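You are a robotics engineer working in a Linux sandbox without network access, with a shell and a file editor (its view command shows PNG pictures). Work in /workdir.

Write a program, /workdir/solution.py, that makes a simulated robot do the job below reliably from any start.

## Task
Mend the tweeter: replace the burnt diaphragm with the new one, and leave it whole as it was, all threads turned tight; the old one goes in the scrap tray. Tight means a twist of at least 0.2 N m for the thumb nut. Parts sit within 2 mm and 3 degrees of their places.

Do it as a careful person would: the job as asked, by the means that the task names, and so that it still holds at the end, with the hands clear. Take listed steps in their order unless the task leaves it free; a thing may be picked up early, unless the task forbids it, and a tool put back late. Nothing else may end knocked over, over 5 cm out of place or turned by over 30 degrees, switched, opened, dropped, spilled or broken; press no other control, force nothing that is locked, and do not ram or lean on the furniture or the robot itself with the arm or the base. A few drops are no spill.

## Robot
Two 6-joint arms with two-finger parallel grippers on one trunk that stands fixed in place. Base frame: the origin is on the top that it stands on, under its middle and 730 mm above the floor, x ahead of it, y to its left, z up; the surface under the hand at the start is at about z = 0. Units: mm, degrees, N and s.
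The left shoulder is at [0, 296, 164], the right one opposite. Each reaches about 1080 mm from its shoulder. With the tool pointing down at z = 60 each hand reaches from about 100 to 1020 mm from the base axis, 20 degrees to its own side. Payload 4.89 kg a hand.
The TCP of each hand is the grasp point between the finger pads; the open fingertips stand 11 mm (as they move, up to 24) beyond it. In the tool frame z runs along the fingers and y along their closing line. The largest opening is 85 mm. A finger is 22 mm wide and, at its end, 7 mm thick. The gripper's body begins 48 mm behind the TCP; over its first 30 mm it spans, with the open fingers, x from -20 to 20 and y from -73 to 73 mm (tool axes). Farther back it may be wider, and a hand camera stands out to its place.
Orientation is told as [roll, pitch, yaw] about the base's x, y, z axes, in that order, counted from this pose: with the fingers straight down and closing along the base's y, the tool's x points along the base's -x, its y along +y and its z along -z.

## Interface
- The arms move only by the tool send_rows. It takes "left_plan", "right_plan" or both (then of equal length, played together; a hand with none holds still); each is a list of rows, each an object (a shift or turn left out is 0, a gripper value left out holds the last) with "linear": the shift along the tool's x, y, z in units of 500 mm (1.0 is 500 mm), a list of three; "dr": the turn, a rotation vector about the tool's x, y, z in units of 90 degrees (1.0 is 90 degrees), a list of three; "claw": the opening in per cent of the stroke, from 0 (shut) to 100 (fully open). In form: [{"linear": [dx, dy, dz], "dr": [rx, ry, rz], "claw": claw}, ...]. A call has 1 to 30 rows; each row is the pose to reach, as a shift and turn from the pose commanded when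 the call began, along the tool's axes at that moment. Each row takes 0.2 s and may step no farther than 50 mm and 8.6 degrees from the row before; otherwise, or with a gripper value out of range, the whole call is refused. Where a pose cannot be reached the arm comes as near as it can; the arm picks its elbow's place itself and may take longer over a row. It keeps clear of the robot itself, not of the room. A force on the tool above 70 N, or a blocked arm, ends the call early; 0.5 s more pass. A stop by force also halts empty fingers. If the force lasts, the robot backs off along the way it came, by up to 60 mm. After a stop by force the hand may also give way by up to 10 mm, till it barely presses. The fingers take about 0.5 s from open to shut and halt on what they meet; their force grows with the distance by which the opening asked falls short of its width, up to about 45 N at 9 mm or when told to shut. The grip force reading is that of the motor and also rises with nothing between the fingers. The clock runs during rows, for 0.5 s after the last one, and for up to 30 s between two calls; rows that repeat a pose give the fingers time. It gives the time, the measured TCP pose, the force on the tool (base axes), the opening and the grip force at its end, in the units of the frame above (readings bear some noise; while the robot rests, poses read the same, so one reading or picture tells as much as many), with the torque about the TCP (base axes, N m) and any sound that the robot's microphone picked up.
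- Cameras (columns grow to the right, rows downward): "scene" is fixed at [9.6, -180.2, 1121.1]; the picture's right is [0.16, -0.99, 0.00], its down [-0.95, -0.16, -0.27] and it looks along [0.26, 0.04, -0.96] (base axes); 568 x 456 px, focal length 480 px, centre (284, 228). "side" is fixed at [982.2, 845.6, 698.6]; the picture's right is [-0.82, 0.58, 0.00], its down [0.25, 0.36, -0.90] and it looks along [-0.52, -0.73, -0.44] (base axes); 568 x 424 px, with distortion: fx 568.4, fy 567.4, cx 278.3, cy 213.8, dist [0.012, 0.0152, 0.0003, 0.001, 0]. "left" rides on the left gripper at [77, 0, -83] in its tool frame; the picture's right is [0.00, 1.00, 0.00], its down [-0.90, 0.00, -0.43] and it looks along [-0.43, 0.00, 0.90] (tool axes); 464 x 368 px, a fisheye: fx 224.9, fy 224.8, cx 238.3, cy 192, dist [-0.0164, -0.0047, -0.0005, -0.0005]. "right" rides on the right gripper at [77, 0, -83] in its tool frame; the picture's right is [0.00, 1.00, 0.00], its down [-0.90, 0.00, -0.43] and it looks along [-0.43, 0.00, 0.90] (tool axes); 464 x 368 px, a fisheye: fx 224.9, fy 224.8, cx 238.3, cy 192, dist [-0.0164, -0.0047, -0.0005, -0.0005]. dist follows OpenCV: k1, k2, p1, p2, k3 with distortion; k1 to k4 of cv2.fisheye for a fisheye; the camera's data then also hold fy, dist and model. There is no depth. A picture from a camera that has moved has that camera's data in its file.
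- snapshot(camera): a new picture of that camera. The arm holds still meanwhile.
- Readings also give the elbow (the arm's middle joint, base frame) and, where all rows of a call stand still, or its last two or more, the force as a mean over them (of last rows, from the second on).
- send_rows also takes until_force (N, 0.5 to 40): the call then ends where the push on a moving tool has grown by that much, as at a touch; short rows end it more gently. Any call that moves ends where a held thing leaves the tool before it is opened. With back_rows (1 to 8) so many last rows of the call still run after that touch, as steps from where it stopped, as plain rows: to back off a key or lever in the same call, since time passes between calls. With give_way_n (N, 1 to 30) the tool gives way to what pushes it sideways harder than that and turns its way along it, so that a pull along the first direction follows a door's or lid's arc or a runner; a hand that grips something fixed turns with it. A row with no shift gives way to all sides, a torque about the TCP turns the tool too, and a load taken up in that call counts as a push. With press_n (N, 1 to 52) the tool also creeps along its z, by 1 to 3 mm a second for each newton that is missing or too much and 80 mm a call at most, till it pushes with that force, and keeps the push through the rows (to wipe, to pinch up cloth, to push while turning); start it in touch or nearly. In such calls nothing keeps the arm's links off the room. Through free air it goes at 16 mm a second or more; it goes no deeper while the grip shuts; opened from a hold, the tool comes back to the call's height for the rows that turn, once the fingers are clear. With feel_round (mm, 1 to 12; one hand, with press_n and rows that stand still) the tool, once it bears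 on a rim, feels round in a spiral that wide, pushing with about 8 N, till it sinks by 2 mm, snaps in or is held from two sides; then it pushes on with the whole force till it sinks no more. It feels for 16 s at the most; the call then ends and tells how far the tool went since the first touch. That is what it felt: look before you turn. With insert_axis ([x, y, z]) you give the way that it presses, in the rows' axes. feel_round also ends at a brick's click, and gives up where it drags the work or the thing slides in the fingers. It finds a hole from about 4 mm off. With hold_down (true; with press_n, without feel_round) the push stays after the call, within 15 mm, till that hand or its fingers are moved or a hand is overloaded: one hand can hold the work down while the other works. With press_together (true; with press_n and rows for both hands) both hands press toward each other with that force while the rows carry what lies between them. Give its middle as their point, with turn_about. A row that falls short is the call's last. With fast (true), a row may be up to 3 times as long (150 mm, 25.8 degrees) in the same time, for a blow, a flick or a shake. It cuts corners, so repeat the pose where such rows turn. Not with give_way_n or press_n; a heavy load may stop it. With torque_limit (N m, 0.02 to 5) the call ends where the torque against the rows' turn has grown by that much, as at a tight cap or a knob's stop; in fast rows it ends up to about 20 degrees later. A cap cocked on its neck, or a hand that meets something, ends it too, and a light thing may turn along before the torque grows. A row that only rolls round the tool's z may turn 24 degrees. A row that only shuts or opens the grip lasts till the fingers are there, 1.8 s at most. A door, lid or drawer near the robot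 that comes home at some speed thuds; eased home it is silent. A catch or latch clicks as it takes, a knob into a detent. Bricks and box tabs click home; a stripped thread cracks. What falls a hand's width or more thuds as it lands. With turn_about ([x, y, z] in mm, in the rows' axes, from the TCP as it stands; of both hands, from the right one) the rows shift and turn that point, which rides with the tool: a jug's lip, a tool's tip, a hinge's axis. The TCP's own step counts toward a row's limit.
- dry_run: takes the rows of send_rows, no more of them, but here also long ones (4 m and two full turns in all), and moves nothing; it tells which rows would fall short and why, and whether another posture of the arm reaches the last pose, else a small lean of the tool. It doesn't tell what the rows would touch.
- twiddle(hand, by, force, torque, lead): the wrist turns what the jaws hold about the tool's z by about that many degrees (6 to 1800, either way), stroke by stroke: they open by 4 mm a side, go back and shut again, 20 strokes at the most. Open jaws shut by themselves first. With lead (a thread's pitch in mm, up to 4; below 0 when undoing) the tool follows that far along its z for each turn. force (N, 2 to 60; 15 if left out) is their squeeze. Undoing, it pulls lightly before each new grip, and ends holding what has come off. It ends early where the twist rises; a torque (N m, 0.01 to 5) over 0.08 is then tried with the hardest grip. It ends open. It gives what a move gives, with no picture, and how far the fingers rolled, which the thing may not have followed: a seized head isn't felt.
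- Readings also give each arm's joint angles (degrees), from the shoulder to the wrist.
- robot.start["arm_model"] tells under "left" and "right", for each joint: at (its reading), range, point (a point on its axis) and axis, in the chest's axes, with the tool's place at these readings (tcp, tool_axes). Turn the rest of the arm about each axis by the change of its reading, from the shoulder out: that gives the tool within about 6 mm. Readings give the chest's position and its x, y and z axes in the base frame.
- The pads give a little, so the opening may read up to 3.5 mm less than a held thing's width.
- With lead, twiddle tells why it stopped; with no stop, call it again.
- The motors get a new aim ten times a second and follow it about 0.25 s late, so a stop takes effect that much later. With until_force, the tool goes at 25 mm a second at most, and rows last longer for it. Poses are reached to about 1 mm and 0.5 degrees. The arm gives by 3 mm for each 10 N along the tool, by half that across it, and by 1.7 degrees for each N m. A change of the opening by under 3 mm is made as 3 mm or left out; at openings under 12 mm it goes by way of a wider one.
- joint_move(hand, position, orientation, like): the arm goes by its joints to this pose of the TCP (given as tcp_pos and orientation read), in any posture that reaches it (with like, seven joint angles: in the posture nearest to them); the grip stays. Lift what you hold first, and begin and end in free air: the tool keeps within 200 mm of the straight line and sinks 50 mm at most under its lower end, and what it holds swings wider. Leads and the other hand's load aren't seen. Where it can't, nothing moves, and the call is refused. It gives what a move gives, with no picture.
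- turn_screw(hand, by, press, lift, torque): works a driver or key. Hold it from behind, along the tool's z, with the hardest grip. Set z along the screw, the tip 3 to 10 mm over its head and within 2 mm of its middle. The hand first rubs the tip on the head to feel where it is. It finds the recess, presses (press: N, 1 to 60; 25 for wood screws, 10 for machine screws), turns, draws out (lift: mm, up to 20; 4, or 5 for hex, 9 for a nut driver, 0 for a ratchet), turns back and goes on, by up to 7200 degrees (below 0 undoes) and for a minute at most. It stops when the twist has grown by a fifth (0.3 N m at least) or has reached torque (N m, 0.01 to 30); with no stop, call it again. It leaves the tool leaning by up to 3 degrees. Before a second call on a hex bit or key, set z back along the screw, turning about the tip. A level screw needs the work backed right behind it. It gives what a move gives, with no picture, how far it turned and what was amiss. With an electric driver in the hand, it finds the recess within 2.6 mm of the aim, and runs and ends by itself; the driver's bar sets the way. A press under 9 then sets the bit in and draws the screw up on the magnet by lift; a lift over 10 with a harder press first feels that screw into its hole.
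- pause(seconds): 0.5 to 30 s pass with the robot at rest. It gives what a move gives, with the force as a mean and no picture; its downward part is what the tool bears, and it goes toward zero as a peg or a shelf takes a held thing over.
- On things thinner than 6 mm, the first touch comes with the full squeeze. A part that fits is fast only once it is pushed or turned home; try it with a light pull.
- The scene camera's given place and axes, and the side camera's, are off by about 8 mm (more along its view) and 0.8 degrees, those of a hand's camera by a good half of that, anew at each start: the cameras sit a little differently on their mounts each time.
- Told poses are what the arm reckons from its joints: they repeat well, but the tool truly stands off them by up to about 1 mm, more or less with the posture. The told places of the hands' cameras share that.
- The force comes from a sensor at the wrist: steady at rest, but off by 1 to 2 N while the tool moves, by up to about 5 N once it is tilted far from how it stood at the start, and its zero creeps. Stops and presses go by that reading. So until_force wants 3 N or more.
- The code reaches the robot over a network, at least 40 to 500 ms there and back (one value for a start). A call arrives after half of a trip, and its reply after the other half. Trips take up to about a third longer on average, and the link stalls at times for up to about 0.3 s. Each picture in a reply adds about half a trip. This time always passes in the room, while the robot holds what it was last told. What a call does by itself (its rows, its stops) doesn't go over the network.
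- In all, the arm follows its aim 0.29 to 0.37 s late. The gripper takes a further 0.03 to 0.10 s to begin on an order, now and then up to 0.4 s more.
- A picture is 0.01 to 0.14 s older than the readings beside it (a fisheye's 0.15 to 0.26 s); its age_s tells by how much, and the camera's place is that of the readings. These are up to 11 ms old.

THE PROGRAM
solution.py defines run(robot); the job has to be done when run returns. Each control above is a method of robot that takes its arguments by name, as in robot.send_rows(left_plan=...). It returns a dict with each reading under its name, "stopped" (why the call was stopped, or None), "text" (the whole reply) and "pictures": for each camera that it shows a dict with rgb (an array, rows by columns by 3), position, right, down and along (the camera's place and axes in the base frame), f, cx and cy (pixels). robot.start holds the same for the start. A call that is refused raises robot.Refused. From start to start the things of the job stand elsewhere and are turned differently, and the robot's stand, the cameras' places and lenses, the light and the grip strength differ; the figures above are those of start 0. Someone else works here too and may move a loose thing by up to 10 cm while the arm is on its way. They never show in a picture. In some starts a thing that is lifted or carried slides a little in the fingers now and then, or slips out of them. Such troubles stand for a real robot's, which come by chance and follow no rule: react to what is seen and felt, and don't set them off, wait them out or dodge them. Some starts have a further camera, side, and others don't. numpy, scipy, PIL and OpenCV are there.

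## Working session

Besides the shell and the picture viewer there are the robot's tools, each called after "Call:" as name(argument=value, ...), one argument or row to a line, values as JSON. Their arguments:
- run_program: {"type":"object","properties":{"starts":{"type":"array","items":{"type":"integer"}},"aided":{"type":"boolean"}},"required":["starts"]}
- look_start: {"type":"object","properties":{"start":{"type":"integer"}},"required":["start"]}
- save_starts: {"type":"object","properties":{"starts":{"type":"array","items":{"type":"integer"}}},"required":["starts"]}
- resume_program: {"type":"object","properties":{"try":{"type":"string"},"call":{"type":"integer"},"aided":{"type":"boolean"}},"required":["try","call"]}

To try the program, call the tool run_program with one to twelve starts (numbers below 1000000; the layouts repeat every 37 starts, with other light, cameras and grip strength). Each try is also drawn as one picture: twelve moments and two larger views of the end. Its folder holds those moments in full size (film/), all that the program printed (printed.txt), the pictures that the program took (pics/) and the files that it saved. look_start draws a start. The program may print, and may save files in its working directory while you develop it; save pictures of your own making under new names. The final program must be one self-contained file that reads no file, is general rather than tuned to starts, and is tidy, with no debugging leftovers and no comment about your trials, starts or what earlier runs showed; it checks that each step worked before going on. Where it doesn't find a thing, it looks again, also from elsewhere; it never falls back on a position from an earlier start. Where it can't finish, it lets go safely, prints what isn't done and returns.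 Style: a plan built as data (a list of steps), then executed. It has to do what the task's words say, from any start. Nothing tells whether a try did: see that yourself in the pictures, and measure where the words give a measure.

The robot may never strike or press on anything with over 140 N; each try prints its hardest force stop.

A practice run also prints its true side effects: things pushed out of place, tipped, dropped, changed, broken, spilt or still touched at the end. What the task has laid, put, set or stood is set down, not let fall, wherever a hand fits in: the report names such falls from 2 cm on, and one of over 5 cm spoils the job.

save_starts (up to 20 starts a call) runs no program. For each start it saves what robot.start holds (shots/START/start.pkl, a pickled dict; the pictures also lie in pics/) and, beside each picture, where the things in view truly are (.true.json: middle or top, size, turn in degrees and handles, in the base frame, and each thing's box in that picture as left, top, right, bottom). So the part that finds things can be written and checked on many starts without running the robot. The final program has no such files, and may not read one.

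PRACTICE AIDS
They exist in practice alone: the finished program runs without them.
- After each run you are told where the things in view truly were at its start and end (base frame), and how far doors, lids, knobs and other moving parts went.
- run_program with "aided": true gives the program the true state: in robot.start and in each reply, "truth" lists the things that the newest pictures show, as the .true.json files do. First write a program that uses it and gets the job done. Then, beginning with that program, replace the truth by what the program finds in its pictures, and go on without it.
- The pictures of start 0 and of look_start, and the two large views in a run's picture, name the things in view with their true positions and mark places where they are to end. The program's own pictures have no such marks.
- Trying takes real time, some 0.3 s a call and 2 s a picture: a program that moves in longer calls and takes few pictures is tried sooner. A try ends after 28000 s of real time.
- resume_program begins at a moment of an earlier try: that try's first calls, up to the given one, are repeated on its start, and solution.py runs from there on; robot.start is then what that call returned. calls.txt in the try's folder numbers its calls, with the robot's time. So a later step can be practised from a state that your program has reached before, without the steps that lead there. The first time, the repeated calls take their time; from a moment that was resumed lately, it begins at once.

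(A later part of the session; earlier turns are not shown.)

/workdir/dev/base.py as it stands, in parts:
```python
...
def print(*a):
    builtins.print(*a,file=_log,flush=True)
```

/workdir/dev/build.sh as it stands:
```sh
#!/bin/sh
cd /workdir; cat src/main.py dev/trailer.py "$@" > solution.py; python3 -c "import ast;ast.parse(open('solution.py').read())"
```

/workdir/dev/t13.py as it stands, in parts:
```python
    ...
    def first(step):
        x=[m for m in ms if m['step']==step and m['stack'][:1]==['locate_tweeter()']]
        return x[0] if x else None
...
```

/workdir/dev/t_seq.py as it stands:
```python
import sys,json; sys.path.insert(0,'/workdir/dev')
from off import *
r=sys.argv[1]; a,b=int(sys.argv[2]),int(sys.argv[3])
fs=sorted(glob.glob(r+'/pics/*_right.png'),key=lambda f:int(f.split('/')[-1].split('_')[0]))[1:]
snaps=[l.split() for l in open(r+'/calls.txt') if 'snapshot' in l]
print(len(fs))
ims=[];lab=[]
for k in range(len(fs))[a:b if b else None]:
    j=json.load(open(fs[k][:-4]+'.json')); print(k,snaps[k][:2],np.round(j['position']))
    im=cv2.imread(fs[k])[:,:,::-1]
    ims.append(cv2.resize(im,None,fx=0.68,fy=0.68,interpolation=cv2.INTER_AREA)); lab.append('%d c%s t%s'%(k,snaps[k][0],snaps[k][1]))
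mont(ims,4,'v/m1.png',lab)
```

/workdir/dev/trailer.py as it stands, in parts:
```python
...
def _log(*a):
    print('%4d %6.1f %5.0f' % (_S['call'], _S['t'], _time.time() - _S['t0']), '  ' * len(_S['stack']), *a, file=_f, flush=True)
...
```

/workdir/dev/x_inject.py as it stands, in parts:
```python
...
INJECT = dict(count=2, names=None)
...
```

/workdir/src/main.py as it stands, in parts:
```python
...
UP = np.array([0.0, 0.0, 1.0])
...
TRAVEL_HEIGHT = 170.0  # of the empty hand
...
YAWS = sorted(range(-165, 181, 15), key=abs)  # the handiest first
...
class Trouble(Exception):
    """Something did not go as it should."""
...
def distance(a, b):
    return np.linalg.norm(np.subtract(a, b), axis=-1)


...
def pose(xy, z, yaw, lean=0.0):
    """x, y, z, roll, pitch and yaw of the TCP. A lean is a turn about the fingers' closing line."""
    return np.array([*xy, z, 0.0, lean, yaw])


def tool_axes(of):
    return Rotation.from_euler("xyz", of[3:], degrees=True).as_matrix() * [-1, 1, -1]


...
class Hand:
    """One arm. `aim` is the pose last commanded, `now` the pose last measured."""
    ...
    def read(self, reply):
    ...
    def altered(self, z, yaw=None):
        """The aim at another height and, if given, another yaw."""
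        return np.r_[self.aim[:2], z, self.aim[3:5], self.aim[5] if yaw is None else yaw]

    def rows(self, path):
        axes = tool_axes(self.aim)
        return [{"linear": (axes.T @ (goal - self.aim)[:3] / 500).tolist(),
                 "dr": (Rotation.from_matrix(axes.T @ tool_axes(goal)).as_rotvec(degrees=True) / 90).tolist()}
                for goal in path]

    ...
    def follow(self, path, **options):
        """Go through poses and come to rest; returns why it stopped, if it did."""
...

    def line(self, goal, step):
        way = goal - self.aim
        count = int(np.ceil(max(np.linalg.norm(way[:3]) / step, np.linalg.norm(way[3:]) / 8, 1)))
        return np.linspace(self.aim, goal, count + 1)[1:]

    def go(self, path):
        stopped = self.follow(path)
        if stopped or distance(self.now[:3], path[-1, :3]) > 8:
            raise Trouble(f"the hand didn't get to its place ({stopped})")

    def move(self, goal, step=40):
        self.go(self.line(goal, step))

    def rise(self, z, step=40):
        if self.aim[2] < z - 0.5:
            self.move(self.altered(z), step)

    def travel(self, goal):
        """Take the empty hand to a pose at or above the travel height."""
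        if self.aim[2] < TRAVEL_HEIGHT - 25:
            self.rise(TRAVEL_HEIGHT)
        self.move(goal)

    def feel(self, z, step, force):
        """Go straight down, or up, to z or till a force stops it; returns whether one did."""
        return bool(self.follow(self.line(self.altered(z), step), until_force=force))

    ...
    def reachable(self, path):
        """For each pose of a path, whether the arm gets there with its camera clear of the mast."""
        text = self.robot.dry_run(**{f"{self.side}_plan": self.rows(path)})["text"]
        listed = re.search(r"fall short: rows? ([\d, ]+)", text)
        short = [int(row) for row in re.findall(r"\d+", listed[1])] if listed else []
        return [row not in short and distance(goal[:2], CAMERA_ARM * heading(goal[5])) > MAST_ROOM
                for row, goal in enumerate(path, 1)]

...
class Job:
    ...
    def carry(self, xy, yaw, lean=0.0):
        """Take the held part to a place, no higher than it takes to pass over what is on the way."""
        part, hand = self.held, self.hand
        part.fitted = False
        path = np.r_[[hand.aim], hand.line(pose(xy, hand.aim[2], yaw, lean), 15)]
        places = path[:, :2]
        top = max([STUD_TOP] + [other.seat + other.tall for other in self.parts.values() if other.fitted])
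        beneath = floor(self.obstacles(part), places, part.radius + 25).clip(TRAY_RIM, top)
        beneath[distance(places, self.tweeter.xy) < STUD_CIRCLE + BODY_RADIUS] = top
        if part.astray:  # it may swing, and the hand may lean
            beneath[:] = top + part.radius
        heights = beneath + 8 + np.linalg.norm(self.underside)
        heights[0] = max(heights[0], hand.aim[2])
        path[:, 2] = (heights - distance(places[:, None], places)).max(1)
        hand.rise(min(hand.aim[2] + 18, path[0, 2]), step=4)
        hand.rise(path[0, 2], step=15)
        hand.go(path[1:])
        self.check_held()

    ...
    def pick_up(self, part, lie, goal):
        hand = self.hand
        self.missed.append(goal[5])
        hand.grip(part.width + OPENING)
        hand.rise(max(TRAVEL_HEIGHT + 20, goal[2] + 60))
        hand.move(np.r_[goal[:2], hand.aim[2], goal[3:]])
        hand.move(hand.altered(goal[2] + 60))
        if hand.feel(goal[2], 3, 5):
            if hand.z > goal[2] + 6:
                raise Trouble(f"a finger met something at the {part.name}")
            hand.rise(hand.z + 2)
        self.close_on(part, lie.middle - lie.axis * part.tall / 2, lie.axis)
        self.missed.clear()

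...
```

```bash
cd /workdir && awk '$2>640' runs/035_start189812/calls.txt | awk '{printf "%s:%s:%s ", $1,$2,substr($4,1,4)} END{print ""}' | fold -w 240
```

```text
418:642.2:send 419:643.8:send 420:646.8:send 421:648.1:send 422:651.3:send 423:652.2:send 424:655.3:send 425:656.4:send 426:659.5:send 427:660.6:send 428:663.8:send 429:664.9:send 430:668.0:send 431:669.1:send 432:672.2:send 433:673.3:send 
434:675.0:send 435:676.1:send 436:677.6:send 437:678.6:paus 438:679.7:send 439:680.6:send 440:681.5:send 441:682.4:send 442:683.3:send 443:684.2:send 444:685.1:send 445:686.2:send 446:687.1:send 447:688.0:send 448:688.9:send 449:689.7:send 
450:690.9:send 451:692.6:send 452:697.3:send 453:697.4:snap 454:697.5:dry_ 455:699.2:send 456:699.2:snap 457:699.4:dry_ 458:700.9:send 459:702.2:send 460:703.6:send 461:704.9:send 462:706.2:send 463:707.5:send 464:707.6:snap 465:709.9:send 
466:711.0:send 467:712.9:send 468:714.6:send 469:715.7:send 470:717.2:send 471:718.5:send 472:718.6:dry_ 473:719.9:send 474:719.9:snap 475:721.5:send 476:721.5:snap 477:723.2:send 478:723.3:snap 479:725.0:send 480:725.1:snap 481:737.6:dry_ 
482:739.1:send 483:739.2:snap 484:740.7:send 485:740.8:snap 486:742.5:send 487:742.6:snap 488:744.3:send 489:744.4:snap 490:746.6:dry_ 491:748.3:send 492:748.4:snap 493:748.7:dry_ 494:749.8:send 495:750.9:send 496:753.3:send 497:754.2:send 
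498:755.3:send 499:756.6:send 500:756.7:dry_ 501:759.2:send 502:759.2:snap 503:760.8:send 504:760.8:snap 505:762.6:send 506:762.6:snap 507:764.4:send 508:764.4:snap 509:777.6:dry_ 510:779.1:send 511:779.1:snap 512:780.7:send 513:780.7:snap 
514:782.4:send 515:782.5:snap 516:784.2:send 517:784.3:snap 518:786.6:dry_ 519:788.3:send 520:788.4:snap 521:788.8:dry_ 522:788.8:dry_ 523:788.9:dry_ 524:789.0:dry_ 525:789.0:dry_ 526:789.1:dry_ 527:789.2:dry_ 528:789.3:dry_ 529:789.3:dry_ 
530:789.4:dry_ 531:789.5:dry_ 532:789.5:dry_ 533:789.6:dry_ 534:789.7:dry_ 535:789.7:dry_ 536:789.8:dry_ 537:789.9:dry_ 538:790.0:dry_ 539:790.0:dry_ 540:790.1:dry_ 541:790.2:dry_ 542:790.2:dry_ 543:790.3:dry_ 544:790.4:dry_ 545:790.7:dry_ 
546:790.8:dry_ 547:790.8:dry_ 548:790.9:dry_ 549:791.0:dry_ 550:791.0:dry_ 551:791.1:dry_ 552:791.2:dry_ 553:791.3:dry_ 554:791.4:dry_ 555:791.4:dry_ 556:791.5:dry_ 557:791.6:dry_ 558:791.7:dry_ 559:791.7:dry_ 560:791.8:dry_ 561:791.9:dry_ 
562:792.0:dry_ 563:792.0:dry_ 564:792.1:dry_ 565:792.2:dry_ 566:792.2:dry_ 567:792.3:dry_ 568:792.4:dry_ 569:792.4:dry_ 570:792.5:dry_ 571:793.4:send 572:794.5:send 573:800.2:send 574:801.7:send 575:806.6:send 576:808.3:send 577:808.4:dry_ 
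578:810.3:send 579:812.8:send 580:819.0:send 581:820.2:send 582:822.3:send 583:824.8:send 584:827.0:send 585:828.1:send 586:829.8:send 587:831.6:send 588:831.7:dry_ 589:833.8:send 590:833.9:snap 591:835.4:send 592:835.5:snap 593:837.2:send 
594:837.3:snap 595:839.0:send 596:839.0:snap 597:851.8:dry_ 598:853.2:send 599:853.3:snap 600:854.8:send 601:854.9:snap 602:856.6:send 603:856.7:snap 604:858.4:send 605:858.5:snap 606:861.0:dry_ 607:862.5:send 608:862.6:snap 609:863.2:dry_ 
610:863.3:dry_ 611:863.5:dry_ 612:864.6:send 613:865.7:send 614:871.2:send 615:872.7:send 616:877.6:send 617:878.7:send 618:878.7:dry_ 619:878.8:dry_ 620:878.9:dry_ 621:879.0:dry_ 622:879.0:dry_ 623:879.1:dry_ 624:879.2:dry_ 625:879.3:dry_ 
626:879.4:dry_ 627:879.4:dry_ 628:879.5:dry_ 629:881.4:send 630:884.1:send 631:887.0:send 632:889.3:send 633:891.8:send 634:894.4:send 635:895.5:send 636:897.2:send 637:898.7:send 638:900.1:send 639:901.0:send 640:902.0:send 641:902.8:send 
642:903.7:send 643:904.6:send 
```

```bash
cd /workdir && python3 dev/t_seq.py runs/035_start189812 54 66 >/dev/null; ls runs/035_start189812/film
```

```text
00_0s.png
01_36s.png
02_72s.png
03_98s.png
04_147s.png
05_210s.png
06_297s.png
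07_409s.png
08_563s.png
09_660s.png
10_778s.png
11_905s.png
```

View /workdir/v/m1.png

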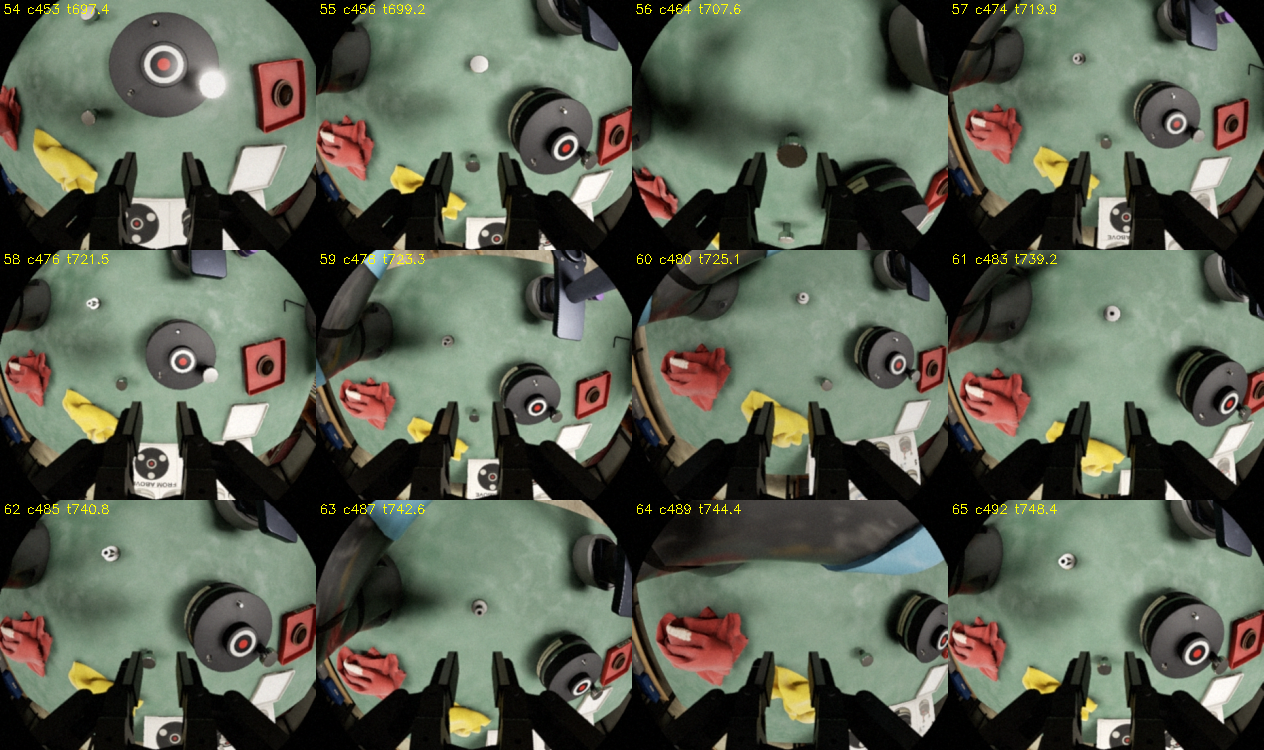

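```bash
cd /workdir && cat > /tmp/x_probe.py <<'E'
def run(robot):
    np.set_printoptions(precision=1, suppress=True, linewidth=200)
    s = robot.start
    def show(tag, r):
        print(tag, r.get("stopped"), r["right_tcp_pos"], r["right_orientation"], r["right_ft_force"], r["right_grip_width"], r["right_joint angles"], r["right_elbow"])
        print("   ", [l[:400] for l in r["text"].split("\n") if not l.startswith(("left_", "right_", "chest", "time", "left joints", "right joints"))])
    show("start", s)
    h = Hand.__new__(Hand); h.robot, h.side = robot, "right"
    h.aim = np.r_[s["right_tcp_pos"], s["right_orientation"]].astype(float)
    def dry(tag, path):
        print(tag, robot.dry_run(right_plan=h.rows(path))["text"][:420])
    dry("rise", [h.altered(z) for z in range(100, 260, 10)])
    dry("rise one", [h.altered(170)])
    dry("rise 120", [h.altered(170), h.altered(50)])
    r = robot.send_rows(right_plan=h.rows([*h.line(h.altered(170), 40), h.altered(170)])); show("rose", r)
    h.aim = np.r_[r["right_tcp_pos"], r["right_orientation"]].astype(float)
    for dx, dy in ((40, 0), (0, 40), (30, 30), (-40, 0), (0, -40)):
        dry("shift %d %d" % (dx, dy), [h.aim + np.r_[dx, dy, 0, 0, 0, 0], np.r_[h.aim[:2] + (dx, dy), 170, h.aim[3:]]])
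    r = robot.send_rows(right_plan=h.rows([*h.line(h.altered(170), 15), h.altered(170)])); show("rose again", r)
E
cat src/main.py /tmp/x_probe.py > solution.py
```

```text
(no output)
```

Call:
resume_program(
  try="035_start189812",
  call=636,
)

```text
start 189812: the program ran to its end; ended at 900 s after 10 calls; force stops 0; side effects: none; picture: runs/036_start189812/film.png
truly, at the start (base frame, mm): tweeter magnet middle [208.0, -34.0, 45.0], turned -20.0 degrees; diaphragm middle [416.0, 185.0, 15.0], turned -89.0 degrees; back cover middle [208.0, -34.0, 73.0], turned -20.0 degrees; thumb nut middle [224.0, 9.0, 96.0], turned -20.0 degrees; thumb nut middle [163.0, -42.0, 96.0], turned -20.0 degrees; thumb nut middle [238.0, -70.0, 96.0], turned -20.0 degrees; scrap top [237.0, 197.0, 4.0], turned -72.0 degrees; tweeter leaflet middle [594.0, 30.0, 133.0], turned -90.0 degrees; duster middle [411.0, -269.0, 17.0], its own corners [[500.0, -216.0, 1.0], [453.0, -267.0, 1.0], [425.0, -354.0, 2.0], [423.0, -280.0, 47.0]], 30% lying open; white spares tray middle [416.0, 185.0, 8.0], turned -89.0 degrees; scrap tray middle [237.0, 197.0, 12.0], turned -72.0 degrees
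truly, at the end (base frame, mm): tweeter magnet middle [208.0, -34.0, 45.0], turned -20.0 degrees; diaphragm middle [208.0, -34.0, 59.0], turned -80.0 degrees; back cover middle [208.0, -34.0, 73.0], turned -20.0 degrees; thumb nut middle [224.0, 9.0, 96.0], turned -130.0 degrees; thumb nut middle [107.0, -145.0, 17.0], turned -122.0 degrees; thumb nut middle [284.0, -156.0, 17.0], turned -105.0 degrees; burnt diaphragm middle [238.0, 197.0, 15.0], turned -30.0 degrees; scrap top [237.0, 197.0, 4.0], turned -72.0 degrees; string wax stick middle [-35.0, 110.0, 28.0], turned 163.0 degrees; duster middle [411.0, -269.0, 17.0], its own corners [[500.0, -216.0, 1.0], [453.0, -267.0, 1.0], [425.0, -354.0, 2.0], [423.0, -280.0, 47.0]], 30% lying open; scrap tray middle [237.0, 197.0, 12.0], turned -72.0 degrees; red band t-shirt middle [268.0, -488.0, 27.0], its own corners (two of the hem, then the upper outer ends) [[188.0, -450.0, 2.0], [296.0, -590.0, 2.0], [317.0, -529.0, 25.0], [260.0, -394.0, 1.0]], the middle of its top edge [347.0, -509.0, 2.0], 21% lying open
start None [94.3, -144.9, 61.5] [0.6, 58.3, -179.2] [-0.5, 1.0, -0.3] 35.2 [97.6, 10.3, 0.0, 151.7, 150.0, 147.5, -76.3] [43.0, -346.0, 582.0]
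    []
rise every row is in reach
rise one every row is in reach
rise 120 every row is in reach
rose None [94.0, -145.0, 170.0] [0.6, 58.3, -179.2] [-0.8, 0.7, 0.0] 35.2 [97.6, -13.1, 0.0, 144.6, 119.6, 147.5, -76.3] [66.1, -516.0, 577.9]
    []
shift 40 0 every row is in reach
shift 0 40 every row is in reach
shift 30 30 every row is in reach
shift -40 0 every row is in reach
shift 0 -40 every row is in reach
rose again None [94.0, -144.9, 169.9] [0.6, 58.3, -179.2] [-0.7, 0.5, -0.4] 35.2 [97.6, -13.0, 0.0, 144.6, 119.6, 147.5, -76.2] [66.1, -516.0, 577.9]
    []
```

```bash
cd /workdir && cp dev/final_035.py solution.py
```

```text
(no output)
```

```bash
cd /workdir && cat > /tmp/x_probe.py <<'E'
def run(robot):
    np.set_printoptions(precision=1, suppress=True, linewidth=200)
    s = robot.start
    class Spy:
        def __getattr__(self, n):
            def call(**kw):
                r = getattr(robot, n)(**kw)
                if n == "send_rows":
                    print("  ", len(kw["right_plan"]), "rows t", r["time"], r.get("stopped"), r["right_tcp_pos"], r["right_orientation"], r["right_joint angles"],
                          [l[:400] for l in r["text"].split("\n") if not l.startswith(("left_", "right_", "chest", "time", "left joints", "right joints"))])
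                else:
                    print("  ", n, r["text"][:400])
                return r
            return call
    h = Hand.__new__(Hand); h.robot, h.side = Spy(), "right"; h.senses = np.array([1., -1.]); h.read(s); h.aim = h.now.copy()
    print(s["time"], h.now)
    def do(tag, f):
        print(tag)
        try: f()
        except Trouble as e: print("   TROUBLE", e)
        print("   aim", h.aim, "now", h.now)
    do("rise 250", lambda: h.rise(250))
    do("rise 250", lambda: h.rise(250))
    do("down 170", lambda: h.move(h.altered(170)))
    goal = pose((184, -145), 170, 0)
    do("dry", lambda: h.reachable(h.line(goal, 40)))
    do("travel", lambda: h.travel(goal))
    do("travel", lambda: h.travel(goal))
E
cat src/main.py /tmp/x_probe.py > solution.py
```

```text
(no output)
```

Call:
resume_program(
  try="035_start189812",
  call=636,
)

```text
start 189812: the program ran to its end; ended at 903 s after 5 calls; force stops 0; side effects: none; picture: runs/037_start189812/film.png
truly, at the start (base frame, mm): tweeter magnet middle [208.0, -34.0, 45.0], turned -20.0 degrees; diaphragm middle [416.0, 185.0, 15.0], turned -89.0 degrees; back cover middle [208.0, -34.0, 73.0], turned -20.0 degrees; thumb nut middle [224.0, 9.0, 96.0], turned -20.0 degrees; thumb nut middle [163.0, -42.0, 96.0], turned -20.0 degrees; thumb nut middle [238.0, -70.0, 96.0], turned -20.0 degrees; scrap top [237.0, 197.0, 4.0], turned -72.0 degrees; tweeter leaflet middle [594.0, 30.0, 133.0], turned -90.0 degrees; duster middle [411.0, -269.0, 17.0], its own corners [[500.0, -216.0, 1.0], [453.0, -267.0, 1.0], [425.0, -354.0, 2.0], [423.0, -280.0, 47.0]], 30% lying open; white spares tray middle [416.0, 185.0, 8.0], turned -89.0 degrees; scrap tray middle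 [237.0, 197.0, 12.0], turned -72.0 degrees
truly, at the end (base frame, mm): tweeter magnet middle [208.0, -34.0, 45.0], turned -20.0 degrees; back cover middle [208.0, -34.0, 73.0], turned -20.0 degrees; thumb nut middle [224.0, 9.0, 96.0], turned -130.0 degrees; thumb nut middle [107.0, -145.0, 17.0], turned -122.0 degrees; thumb nut middle [284.0, -156.0, 17.0], turned -105.0 degrees; burnt diaphragm middle [238.0, 197.0, 15.0], turned -30.0 degrees; scrap top [237.0, 197.0, 4.0], turned -72.0 degrees; string wax stick middle [-35.0, 110.0, 28.0], turned 163.0 degrees; duster middle [411.0, -269.0, 17.0], its own corners [[500.0, -216.0, 1.0], [453.0, -267.0, 1.0], [425.0, -354.0, 2.0], [423.0, -280.0, 47.0]], 30% lying open; scrap tray middle [237.0, 197.0, 12.0], turned -72.0 degrees; red band t-shirt middle [268.0, -488.0, 27.0], its own corners (two of the hem, then the upper outer ends) [[188.0, -450.0, 2.0], [296.0, -590.0, 2.0], [317.0, -529.0, 25.0], [260.0, -394.0, 1.0]], the middle of its top edge [347.0, -509.0, 2.0], 21% lying open
897.2 [  94.3 -144.9   61.5    0.6   58.3  180.8]
rise 250
   6 rows t 899.1 None [94.6, -145.4, 249.8] [0.7, 58.3, -179.2] [97.5, -22.3, 0.0, 136.4, 102.2, 147.5, -76.5] []
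   aim [  94.3 -144.9  250.     0.6   58.3  180.8] now [  94.6 -145.4  249.8    0.7   58.3  180.8]
rise 250
   aim [  94.3 -144.9  250.     0.6   58.3  180.8] now [  94.6 -145.4  249.8    0.7   58.3  180.8]
down 170
   3 rows t 900.4 None [94.2, -145.3, 170.2] [0.6, 58.4, -179.2] [97.6, -13.1, 0.0, 144.6, 119.5, 147.6, -76.2] []
   aim [  94.3 -144.9  170.     0.6   58.3  180.8] now [  94.2 -145.3  170.2    0.6   58.4  180.8]
dry
   dry_run right hand would fall short: row 4, 5, 6, 7, 8, 9, 10, 11, 12, 13, 14, 15, 16, 17, 18, 19, 20, 21, 22, 23, 24 (row 4: the arm would meet the robot's body; short by 2.0 mm and 4.0 degrees; another posture of the arm reaches the last pose)
   aim [  94.3 -144.9  170.     0.6   58.3  180.8] now [  94.2 -145.3  170.2    0.6   58.4  180.8]
travel
   25 rows t 901.9 None [106.9, -144.9, 169.8] [0.0, 50.0, 153.9] [87.6, -9.0, 0.0, 132.3, 97.6, 134.5, -55.6] ["right hand out of reach, approached as far as the arm can: row 4 (row 4: the arm would meet the robot's body; short by 2.0 mm and 4.0 degrees)"]
   TROUBLE the hand didn't get to its place (None)
   aim [ 106.9 -145.   170.     0.    50.   153.9] now [ 106.9 -144.9  169.8    0.    50.   153.9]
travel
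   22 rows t 902.8 None [106.9, -144.8, 169.9] [0.0, 50.0, 154.0] [87.7, -9.0, 0.0, 132.3, 97.7, 134.5, -55.7] ["right hand out of reach, approached as far as the arm can: row 1 (row 1: the arm would meet the robot's body; short by 4.0 mm and 8.0 degrees)"]
   TROUBLE the hand didn't get to its place (None)
   aim [ 106.9 -145.   170.     0.    50.   154. ] now [ 106.9 -144.8  169.9    0.    50.   154. ]
```

```bash
cd /workdir && cp dev/final_035.py solution.py
```

```text
(no output)
```

```bash
cd /workdir && grep -l "out of reach, approached" runs/0{19,2?,34}_*/log.txt 2>/dev/null | while read f; do awk -v f=$f '/=====/{s=$5" "$6" "$7} /out of reach, approached/{n++; if(n<=3) print f, "["s"]", substr($0, index($0,"approached")+34, 110)}' $f; done; echo; cat dev/x_drop.py; echo ------; cat dev/x_inject.py
```

```text
# ---- experiment: where do dropped parts end?
_rng = np.random.default_rng(int(abs(_time.time() * 1000)) % 2**31)
def _top(job): return max([89] + [p.seat + p.tall for p in job.parts.values() if p.fitted])
def _name(part): return _NAMES.get(part.name, 'thumb nut')
def _x_lift(self, part): part.fitted, part.base = False, 0.0
Job.lift = _x_lift
def _x_drop(job, part, goal, base, lo=0.03):
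    hand = job.hand; hold = job.underside[2]; z = _top(job) + 8 + hold
    way = [hand.aim, hand.altered(z), pose(goal, z, 0), pose(goal, base + hold + 3, 0)]
    path = []
    for a, b in zip(way, way[1:]):
        n = int(np.ceil(max(np.linalg.norm((b - a)[:3]) / 15, abs(b - a)[5] / 8, 1))); path += list(np.linspace(a, b, n + 1)[1:])
    if part in job.nuts:
        hand.move(hand.altered(hand.aim[2] + 6), 3)
        hand.move(hand.altered(z), 15); hand.move(hand.altered(z, 0)); way[0] = way[1] = hand.aim.copy(); path = []
        for a, b in zip(way[1:], way[2:]):
            n = int(np.ceil(max(np.linalg.norm((b - a)[:3]) / 15, 1))); path += list(np.linspace(a, b, n + 1)[1:])
    k = int(_rng.integers(1, int(len(path) * 0.75)))
    if k > 8: hand.follow(path[:k - 8]); path = path[k - 8:]; k = 8
    path = path[:k + 3]; rows = hand.rows(path); rows[k]['claw'] = 100 * (part.width + 5) / 85
    hand.send(rows, path[-1]); at = path[k].copy(); at[2] -= hold
    job.held = None; hand.rise(TRAVEL_HEIGHT, 10); hand.grip(85)
    _S['stack'].append('dropped ' + part.name)
    job.look_at(at[:2], 330)
    ts = [t for t in _meta[-1]['truth'] if t['name'] == _name(part)]
    if part in job.nuts:
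        for n in job.nuts:
            if n is not part and len(ts) > 1: ts.remove(min(ts, key=lambda t: distance(t['centre'][:2], n.xy)))
    t = ts[0] if ts else None
    _log('DROPPED', part.name, 'from', np.round(at[:3]), 'r', round(distance(at[:2], job.tweeter.xy)), 'to', t and (t['centre'], 'r', round(distance(t['centre'][:2], job.tweeter.xy)), 'moved', round(distance(t['centre'][:2], at[:2])), 'tilt', t['tilt']))
    if t:
        xy = part.xy = np.array(t['centre'][:2]); _meta[-1]['target'] = t
        for off in ((0, 0), (0, 80), (60, 0), (0, -80), (-77, 0)):
            g = pose(xy + off + job.beside, 170, 0)
            if hand.reachable([g])[0]: hand.move(g); job.snapshot(); _meta[-1]['target'] = t
        _pk.dump(_meta, open('meta.pk', 'wb'))
    _S['stack'].pop()
    return t
def x_remove(job, part):
    spot = job.clear_spot(part); job.take(part); t = _x_drop(job, part, spot, 0)
    if part not in job.nuts and (t is None or distance(part.xy, job.tweeter.xy) < 63 + part.radius): raise SystemExit
def x_scrap(job, part):
    job.take(part); t = _x_drop(job, part, job.tray.xy, 4)
    if t is None or distance(part.xy, job.tweeter.xy) < 63 + part.radius: raise SystemExit
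def x_new(job, part):
    job.take(part); _x_drop(job, part, job.tweeter.xy, 51)
_mode = _rng.random()
def _maybe(p):
    def x_maybe(job, part): (x_remove if _rng.random() < p else _plain)(job, part)
    return x_maybe
def _plain(job, part):
    spot = job.clear_spot(part); job.take(part); job.hand.rise(job.hand.z + 18, 4); job.hand.rise(170, 25); job.set_down(part, spot, 0)
PLAN[3:] = [*[('', x_remove, n) for n in NUT_NAMES], ('', _maybe(0.6), 'cover'), ('', _maybe(0.7), 'ring'), ('', x_scrap, 'burnt diaphragm'), ('', x_new, 'new diaphragm')]
_run2 = run
def run(robot):
    try: _run2(robot)
    except SystemExit: _log('END early')
------

# ---- dev: let go of chosen parts part way through a carry
import zlib as _z
_I = dict(n=0, plan=None, armed=None)
INJECT = dict(count=2, names=None)
_carry = Job.carry
def _carry2(self, xy, yaw, lean=0.0):
    if _I['plan'] is None:
        rnd = _I['rnd'] = np.random.default_rng(_z.crc32(self.robot.start['pictures']['right']['rgb'].tobytes()))
        keys = INJECT['names'] or ['remove nut 1', 'remove nut 2', 'remove nut 3', 'remove cover', 'remove ring', 'scrap burnt diaphragm', 'refit new diaphragm', 'refit ring', 'refit cover', 'refit nut 1', 'refit nut 2', 'refit nut 3']
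        _I['plan'] = list(rnd.choice(keys, INJECT['count'], replace=False)); _log('PLANNED', _I['plan'])
    if _S['step'] in _I['plan'] and distance(xy, self.hand.now[:2]) > 30:
        _I['plan'].remove(_S['step'])
        _I['armed'] = _I['rnd'].uniform(5, distance(xy, self.hand.now[:2]) + 60); _I['job'] = self
    try: return _carry(self, xy, yaw, lean)
    finally: _I['armed'] = None
Job.carry = _carry2
_follow = Hand.follow
def _follow2(self, path, **options):
    if _I['armed'] is not None:
        lengths = np.cumsum(distance(np.r_[[self.aim], path][1:, :3], np.r_[[self.aim], path][:-1, :3]))
        if lengths[-1] > _I['armed']:
            k = int(np.searchsorted(lengths, _I['armed'])); _I['armed'] = None; part = _I['job'].held
            path = list(path[:k + 3]); 
            while len(path) > 25: _follow(self, path[:10]); path = path[10:]; k -= 10
            rows = self.rows(path)
            for row in rows[k:]: row['claw'] = 100 * (part.width + 6) / STROKE
            self.send(rows, path[-1]); self.rest(); self.rest()
            _log('DROPPED', part.name, 'at', self.now)
            if self.z < part.hold + part.seat + 30: self.move(self.altered(self.z + 45))
            self.grip(part.width - SQUEEZE)
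            return 'the held thing left the tool'
        _I['armed'] -= lengths[-1]
    return _follow(self, path, **options)
Hand.follow = _follow2
```

```bash
cd /workdir && cat > /tmp/x_probe.py <<'E'
def run(robot):
    import collections, pickle
    np.set_printoptions(precision=0, suppress=True, linewidth=200)
    s = robot.start
    h = Hand.__new__(Hand); h.robot, h.side = robot, "right"; h.senses = np.array([1., -1.]); h.read(s); h.aim = h.now.copy()
    h.rise(190)
    h.move(np.r_[h.aim[:3], 0, 0, h.aim[5]]); h.move(pose((330, -100), 190, h.aim[5])); h.move(pose((330, -100), 190, 0))
    print("home", h.now, h.joints)
    def through(stops):
        path = [stops[0]]
        for a, b in zip(stops, stops[1:]):
            n = int(np.ceil(max(np.linalg.norm((b - a)[:3]) / 40, np.linalg.norm((b - a)[3:]) / 8, 1)))
            path += list(np.linspace(a, b, n + 1)[1:])
        path = np.array(path)
        return path[np.unique(np.linspace(0, len(path) - 1, 30).round().astype(int))]
    def ok(stops): return all(h.reachable(through(stops)))
    rng = np.random.default_rng(1); out = []
    while len(out) < 160:
        xy = rng.uniform((40, -330), (300, 250))
        g = pose(xy, 40, rng.choice(YAWS), rng.choice([-45, -25, 0, 30, 45, 60, 60]))
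        if distance(xy, 0) < 90 or not all(h.reachable([g + np.r_[120 * UP, 0, 0, 0], g])): continue
        top = np.r_[g[:2], 190, g[3:]]; up = top * [1, 1, 1, 0, 0, 1]
        res = {"direct": ok([pose(xy + (77, 0), 190, 0), top, g]), "upright": ok([pose(xy + (77, 0), 190, 0), up, top, g])}
        for o in ((330, -60), (350, -140), (380, 0)):
            home, turned = pose(o, 190, 0), pose(o, 190, g[5])
            res["leanthere%d" % o[1]] = ok([home, turned, up, top, g])
            res["leanopen%d" % o[1]] = ok([home, turned, np.r_[o, top[2:]], top, g]) if g[4] else res["leanthere%d" % o[1]]
        out.append((g, res))
    pickle.dump(out, open("routes.pk", "wb"))
    print({k: sum(r[k] for _, r in out) for k in out[0][1]})
    for o in (-60, -140, 0):
        print(o, "either", sum(r["leanthere%d" % o] or r["leanopen%d" % o] for _, r in out), "or direct", sum(r["direct"] or r["leanthere%d" % o] or r["leanopen%d" % o] for _, r in out))
    print("any", sum(any(r.values()) for _, r in out))
    for g, r in out:
        if not r["direct"]: print(g, "".join("X" if v else "." for v in r.values()))
E
cat src/main.py /tmp/x_probe.py > solution.py
```

```text
(no output)
```

Call:
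resume_program(
  try="035_start189812",
  call=636,
)

```text
start 189812: the program ran to its end; ended at 1002 s after 1442 calls; force stops 0; side effects: none; picture: runs/038_start189812/film.png
truly, at the start (base frame, mm): tweeter magnet middle [208.0, -34.0, 45.0], turned -20.0 degrees; diaphragm middle [416.0, 185.0, 15.0], turned -89.0 degrees; back cover middle [208.0, -34.0, 73.0], turned -20.0 degrees; thumb nut middle [224.0, 9.0, 96.0], turned -20.0 degrees; thumb nut middle [163.0, -42.0, 96.0], turned -20.0 degrees; thumb nut middle [238.0, -70.0, 96.0], turned -20.0 degrees; scrap top [237.0, 197.0, 4.0], turned -72.0 degrees; tweeter leaflet middle [594.0, 30.0, 133.0], turned -90.0 degrees; duster middle [411.0, -269.0, 17.0], its own corners [[500.0, -216.0, 1.0], [453.0, -267.0, 1.0], [425.0, -354.0, 2.0], [423.0, -280.0, 47.0]], 30% lying open; white spares tray middle [416.0, 185.0, 8.0], turned -89.0 degrees; scrap tray middle [237.0, 197.0, 12.0], turned -72.0 degrees
truly, at the end (base frame, mm): tweeter magnet middle [208.0, -34.0, 45.0], turned -20.0 degrees; back cover middle [208.0, -34.0, 73.0], turned -20.0 degrees; thumb nut middle [224.0, 9.0, 96.0], turned -130.0 degrees; thumb nut middle [107.0, -145.0, 17.0], turned -122.0 degrees; thumb nut middle [284.0, -156.0, 17.0], turned -105.0 degrees; burnt diaphragm middle [238.0, 197.0, 15.0], turned -30.0 degrees; scrap top [237.0, 197.0, 4.0], turned -72.0 degrees; duster middle [411.0, -269.0, 17.0], its own corners [[500.0, -216.0, 1.0], [453.0, -267.0, 1.0], [425.0, -354.0, 2.0], [423.0, -280.0, 47.0]], 30% lying open; tweeter leaflet middle [594.0, 30.0, 133.0], turned -90.0 degrees; white spares tray middle [416.0, 185.0, 8.0], turned -89.0 degrees; scrap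 tray middle [237.0, 197.0, 12.0], turned -72.0 degrees; red band t-shirt middle [268.0, -488.0, 27.0], its own corners (two of the hem, then the upper outer ends) [[188.0, -450.0, 2.0], [296.0, -590.0, 2.0], [317.0, -529.0, 25.0], [260.0, -394.0, 1.0]], the middle of its top edge [347.0, -509.0, 2.0], 21% lying open
home [ 330. -100.  190.   -0.   -0.    0.] [31. 31.]
{'direct': 160, 'upright': 157, 'leanthere-60': 157, 'leanopen-60': 160, 'leanthere-140': 157, 'leanopen-140': 159, 'leanthere0': 158, 'leanopen0': 160}
-60 either 160 or direct 160
-140 either 159 or direct 160
0 either 160 or direct 160
any 160
```

```bash
cd /workdir && cp dev/final_035.py solution.py
```

```text
(no output)
```

```bash
cd /workdir && python3 - <<'E'
s=open('/tmp/x_probe.py').read()
s=s.replace('''        xy = rng.uniform((40, -330), (300, 250))
        g = pose(xy, 40, rng.choice(YAWS), rng.choice([-45, -25, 0, 30, 45, 60, 60]))
        if distance(xy, 0) < 90 or not all(h.reachable([g + np.r_[120 * UP, 0, 0, 0], g])): continue
''','''        xy = rng.uniform((50, -300), (220, 220))
        g = pose(xy, 40, rng.choice(YAWS), rng.choice([-45, 0, 45, 60, 60]))
        if not out: xy = np.array([94., -145]); g = pose(xy, 40, 180, 58)
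        if distance(xy, 0) < 100 or distance(xy, (60, -420)) < 170: continue
        if out and ok([pose(xy + (77, 0), 190, 0), np.r_[xy, 190, g[3:]], g]): continue
''').replace('len(out) < 160','len(out) < 130').replace('''        if not r["direct"]: print''','''        if any(r.values()): print''')
open('/tmp/x_probe.py','w').write(s)
E
cat src/main.py /tmp/x_probe.py > solution.py
```

```text
(no output)
```

Call:
resume_program(
  try="035_start189812",
  call=636,
)

```text
start 189812: the program ran to its end; ended at 995 s after 1276 calls; force stops 0; side effects: none; picture: runs/039_start189812/film.png
truly, at the start (base frame, mm): tweeter magnet middle [208.0, -34.0, 45.0], turned -20.0 degrees; diaphragm middle [416.0, 185.0, 15.0], turned -89.0 degrees; back cover middle [208.0, -34.0, 73.0], turned -20.0 degrees; thumb nut middle [224.0, 9.0, 96.0], turned -20.0 degrees; thumb nut middle [163.0, -42.0, 96.0], turned -20.0 degrees; thumb nut middle [238.0, -70.0, 96.0], turned -20.0 degrees; scrap top [237.0, 197.0, 4.0], turned -72.0 degrees; tweeter leaflet middle [594.0, 30.0, 133.0], turned -90.0 degrees; duster middle [411.0, -269.0, 17.0], its own corners [[500.0, -216.0, 1.0], [453.0, -267.0, 1.0], [425.0, -354.0, 2.0], [423.0, -280.0, 47.0]], 30% lying open; white spares tray middle [416.0, 185.0, 8.0], turned -89.0 degrees; scrap tray middle [237.0, 197.0, 12.0], turned -72.0 degrees
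truly, at the end (base frame, mm): tweeter magnet middle [208.0, -34.0, 45.0], turned -20.0 degrees; back cover middle [208.0, -34.0, 73.0], turned -20.0 degrees; thumb nut middle [224.0, 9.0, 96.0], turned -130.0 degrees; thumb nut middle [107.0, -145.0, 17.0], turned -122.0 degrees; thumb nut middle [284.0, -156.0, 17.0], turned -105.0 degrees; burnt diaphragm middle [238.0, 197.0, 15.0], turned -30.0 degrees; scrap top [237.0, 197.0, 4.0], turned -72.0 degrees; duster middle [411.0, -269.0, 17.0], its own corners [[500.0, -216.0, 1.0], [453.0, -267.0, 1.0], [425.0, -354.0, 2.0], [423.0, -280.0, 47.0]], 30% lying open; tweeter leaflet middle [594.0, 30.0, 133.0], turned -90.0 degrees; white spares tray middle [416.0, 185.0, 8.0], turned -89.0 degrees; scrap tray middle [237.0, 197.0, 12.0], turned -72.0 degrees; red band t-shirt middle [268.0, -488.0, 27.0], its own corners (two of the hem, then the upper outer ends) [[188.0, -450.0, 2.0], [296.0, -590.0, 2.0], [317.0, -529.0, 25.0], [260.0, -394.0, 1.0]], the middle of its top edge [347.0, -509.0, 2.0], 21% lying open
home [ 330. -100.  190.   -0.   -0.    0.] [31. 31.]
{'direct': 0, 'upright': 11, 'leanthere-60': 11, 'leanopen-60': 9, 'leanthere-140': 11, 'leanopen-140': 11, 'leanthere0': 11, 'leanopen0': 8}
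-60 either 11 or direct 11
-140 either 11 or direct 11
0 either 11 or direct 11
any 11
[  94. -145.   40.    0.   58.  180.] .XXXXXXX
[  62. -166.   40.    0.   60.  165.] .XX.XXX.
[ 103. -137.   40.    0.   45.  165.] .XXXXXXX
[193. -97.  40.   0.  60. 180.] .XXXXXXX
[141. -65.  40.   0.  60. 180.] .XXXXXX.
[214. -62.  40.   0.  60. 180.] .XXXXXXX
[ 59. -99.  40.   0.  45. 180.] .XXXXXXX
[  85. -116.   40.    0.   45.  165.] .XX.XXX.
[  87. -133.   40.    0.   45.  180.] .XXXXXXX
[  52. -130.   40.    0.   60.  180.] .XXXXXXX
[185. -99.  40.   0.  60. 180.] .XXXXXXX
```

```bash
cd /workdir && cp dev/final_035.py solution.py
```

```text
(no output)
```

```bash
cd /workdir && cp src/main.py dev/main_v7.py && python3 - <<'E'
s=open('src/main.py').read()
def rep(a,b):
    global s
    assert s.count(a)==1,(s.count(a),a); s=s.replace(a,b)
rep('''def tool_axes(of):
''','''def line(start, goal, step):
    """The poses on the straight way from one pose to another, without the first."""
    way = goal - start
    count = int(np.ceil(max(np.linalg.norm(way[:3]) / step, np.linalg.norm(way[3:]) / 8, 1)))
    return np.linspace(start, goal, count + 1)[1:]


def tool_axes(of):
''')
rep('''    def line(self, goal, step):
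        way = goal - self.aim
        count = int(np.ceil(max(np.linalg.norm(way[:3]) / step, np.linalg.norm(way[3:]) / 8, 1)))
        return np.linspace(self.aim, goal, count + 1)[1:]
''','''    def route(self, goal, step=40):
        """A way through free air. A leaning hand swings wide as it turns, so close to the robot it turns upright."""
        straight = line(self.aim, goal, step)
        if max(abs(self.aim[4]), abs(goal[4])) < 5 or all(self.reachable(straight[::len(straight) // 30 + 1])):
            return straight
        stops = [self.aim, *(pose(end[:2], end[2], end[5]) for end in (self.aim, goal)), goal]
        return np.concatenate([line(start, end, step) for start, end in zip(stops, stops[1:])])
''')
rep('''        if stopped or distance(self.now[:3], path[-1, :3]) > 8:
            raise Trouble(f"the hand didn't get to its place ({stopped})")
''','''        if stopped or distance(self.now, path[-1]) > 8:
            raise Trouble(f"the hand didn't get to its place ({stopped or 'it is out of reach'})")
''')
rep("self.go(self.line(goal, step))","self.go(line(self.aim, goal, step))")
rep('''            self.rise(TRAVEL_HEIGHT)
        self.move(goal)
''','''            self.rise(TRAVEL_HEIGHT)
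        self.go(self.route(goal))
''')
rep("self.follow(self.line(self.altered(z), step), until_force=force)","self.follow(line(self.aim, self.altered(z), step), until_force=force)")
rep("hand.line(pose(xy, hand.aim[2], yaw, lean), 15)","hand.route(pose(xy, hand.aim[2], yaw, lean), 15)")
rep("hand.move(np.r_[goal[:2], hand.aim[2], goal[3:]])","hand.travel(np.r_[goal[:2], hand.aim[2], goal[3:]])")
open('src/main.py','w').write(s)
E
diff dev/main_v7.py src/main.py; awk 'length>120' src/main.py; grep -n "\.line(" src/main.py dev/trailer.py dev/x_inject.py; python3 -m pyflakes src/main.py 2>/dev/null
cat > /tmp/x_probe.py <<'E'
def run(robot):
    np.set_printoptions(precision=1, suppress=True, linewidth=200)
    s = robot.start
    h = Hand.__new__(Hand); h.robot, h.side = robot, "right"; h.senses = np.array([1., -1.]); h.read(s); h.aim = h.now.copy()
    print("from", h.now)
    for goal in (pose((184, -145), 170, 0), pose((94, -145), 190, 180, 58), pose((184, -145), 250, 0), pose((59, -99), 190, 180, 45), pose((300, 0), 170, 0)):
        h.travel(goal); print(goal, h.now, h.push)
E
cat src/main.py /tmp/x_probe.py > solution.py
```

```text
461a462,468
> def line(start, goal, step):
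>     """The poses on the straight way from one pose to another, without the first."""
>     way = goal - start
>     count = int(np.ceil(max(np.linalg.norm(way[:3]) / step, np.linalg.norm(way[3:]) / 8, 1)))
>     return np.linspace(start, goal, count + 1)[1:]
> 
> 
546,549c553,559
<     def line(self, goal, step):
<         way = goal - self.aim
<         count = int(np.ceil(max(np.linalg.norm(way[:3]) / step, np.linalg.norm(way[3:]) / 8, 1)))
<         return np.linspace(self.aim, goal, count + 1)[1:]
---
>     def route(self, goal, step=40):
>         """A way through free air. A leaning hand swings wide as it turns, so close to the robot it turns upright."""
>         straight = line(self.aim, goal, step)
>         if max(abs(self.aim[4]), abs(goal[4])) < 5 or all(self.reachable(straight[::len(straight) // 30 + 1])):
>             return straight
>         stops = [self.aim, *(pose(end[:2], end[2], end[5]) for end in (self.aim, goal)), goal]
>         return np.concatenate([line(start, end, step) for start, end in zip(stops, stops[1:])])
553,554c563,564
<         if stopped or distance(self.now[:3], path[-1, :3]) > 8:
<             raise Trouble(f"the hand didn't get to its place ({stopped})")
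---
>         if stopped or distance(self.now, path[-1]) > 8:
>             raise Trouble(f"the hand didn't get to its place ({stopped or 'it is out of reach'})")
557c567
<         self.go(self.line(goal, step))
---
>         self.go(line(self.aim, goal, step))
567c577
<         self.move(goal)
---
>         self.go(self.route(goal))
571c581
<         return bool(self.follow(self.line(self.altered(z), step), until_force=force))
---
>         return bool(self.follow(line(self.aim, self.altered(z), step), until_force=force))
937c947
<         path = np.r_[[hand.aim], hand.line(pose(xy, hand.aim[2], yaw, lean), 15)]
---
>         path = np.r_[[hand.aim], hand.route(pose(xy, hand.aim[2], yaw, lean), 15)]
1046c1056
<         hand.move(np.r_[goal[:2], hand.aim[2], goal[3:]])
---
>         hand.travel(np.r_[goal[:2], hand.aim[2], goal[3:]])
```

Call:
resume_program(
  try="035_start189812",
  call=636,
)

```text
start 189812: the program ran to its end; ended at 939 s after 16 calls; force stops 0; side effects: none; picture: runs/040_start189812/film.png
truly, at the start (base frame, mm): tweeter magnet middle [208.0, -34.0, 45.0], turned -20.0 degrees; diaphragm middle [416.0, 185.0, 15.0], turned -89.0 degrees; back cover middle [208.0, -34.0, 73.0], turned -20.0 degrees; thumb nut middle [224.0, 9.0, 96.0], turned -20.0 degrees; thumb nut middle [163.0, -42.0, 96.0], turned -20.0 degrees; thumb nut middle [238.0, -70.0, 96.0], turned -20.0 degrees; scrap top [237.0, 197.0, 4.0], turned -72.0 degrees; tweeter leaflet middle [594.0, 30.0, 133.0], turned -90.0 degrees; duster middle [411.0, -269.0, 17.0], its own corners [[500.0, -216.0, 1.0], [453.0, -267.0, 1.0], [425.0, -354.0, 2.0], [423.0, -280.0, 47.0]], 30% lying open; white spares tray middle [416.0, 185.0, 8.0],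 turned -89.0 degrees; scrap tray middle [237.0, 197.0, 12.0], turned -72.0 degrees
truly, at the end (base frame, mm): tweeter magnet middle [208.0, -34.0, 45.0], turned -20.0 degrees; back cover middle [208.0, -34.0, 73.0], turned -20.0 degrees; thumb nut middle [224.0, 9.0, 96.0], turned -130.0 degrees; thumb nut middle [107.0, -145.0, 17.0], turned -122.0 degrees; thumb nut middle [284.0, -156.0, 17.0], turned -105.0 degrees; burnt diaphragm middle [238.0, 197.0, 15.0], turned -30.0 degrees; scrap top [237.0, 197.0, 4.0], turned -72.0 degrees; scrap tray middle [237.0, 197.0, 12.0], turned -72.0 degrees; white spares tray middle [416.0, 185.0, 8.0], turned -89.0 degrees; tweeter leaflet middle [594.0, 30.0, 133.0], turned -90.0 degrees; duster middle [411.0, -269.0, 17.0], its own corners [[500.0, -216.0, 1.0], [453.0, -267.0, 1.0], [425.0, -354.0, 2.0], [423.0, -280.0, 47.0]], 30% lying open; string wax stick middle [-35.0, 110.0, 28.0], turned 163.0 degrees; hex key middle [65.0, 290.0, 3.0], turned -86.0 degrees
from [  94.3 -144.9   61.5    0.6   58.3  180.8]
[ 184. -145.  170.    0.    0.    0.] [ 184.2 -145.2  170.4    0.    -0.1   -0.1] 0.33
[  94. -145.  190.    0.   58.  180.] [  94.  -145.5  189.5   -0.2   58.2  179.8] -0.1
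[ 184. -145.  250.    0.    0.    0.] [ 183.8 -145.1  249.9    0.2    0.1    0.2] 0.18
[ 59. -99. 190.   0.  45. 180.] [ 59.1 -99.6 189.9  -0.1  45.1 179.9] 0.1
[300.   0. 170.   0.   0.   0.] [300.   -0.4 170.   -0.1   0.1  -0.1] 0.53
```

```bash
cd /workdir && cp dev/final_035.py solution.py
```

```text
(no output)
```

```bash
cd /workdir && cat > /tmp/x_nuts.py <<'E'

INJECT.update(count=3, names=[f'{a} nut {n}' for a in ('remove', 'refit') for n in (1, 2, 3)])
_route = Hand.route
def _route2(self, goal, step=40):
    r = _route(self, goal, step)
    if len(r) != len(line(self.aim, goal, step)): _log('  ! DETOUR from', self.aim, 'to', goal)
    return r
Hand.route = _route2
E
sh dev/build.sh dev/x_inject.py /tmp/x_nuts.py
```

```text
(no output)
```

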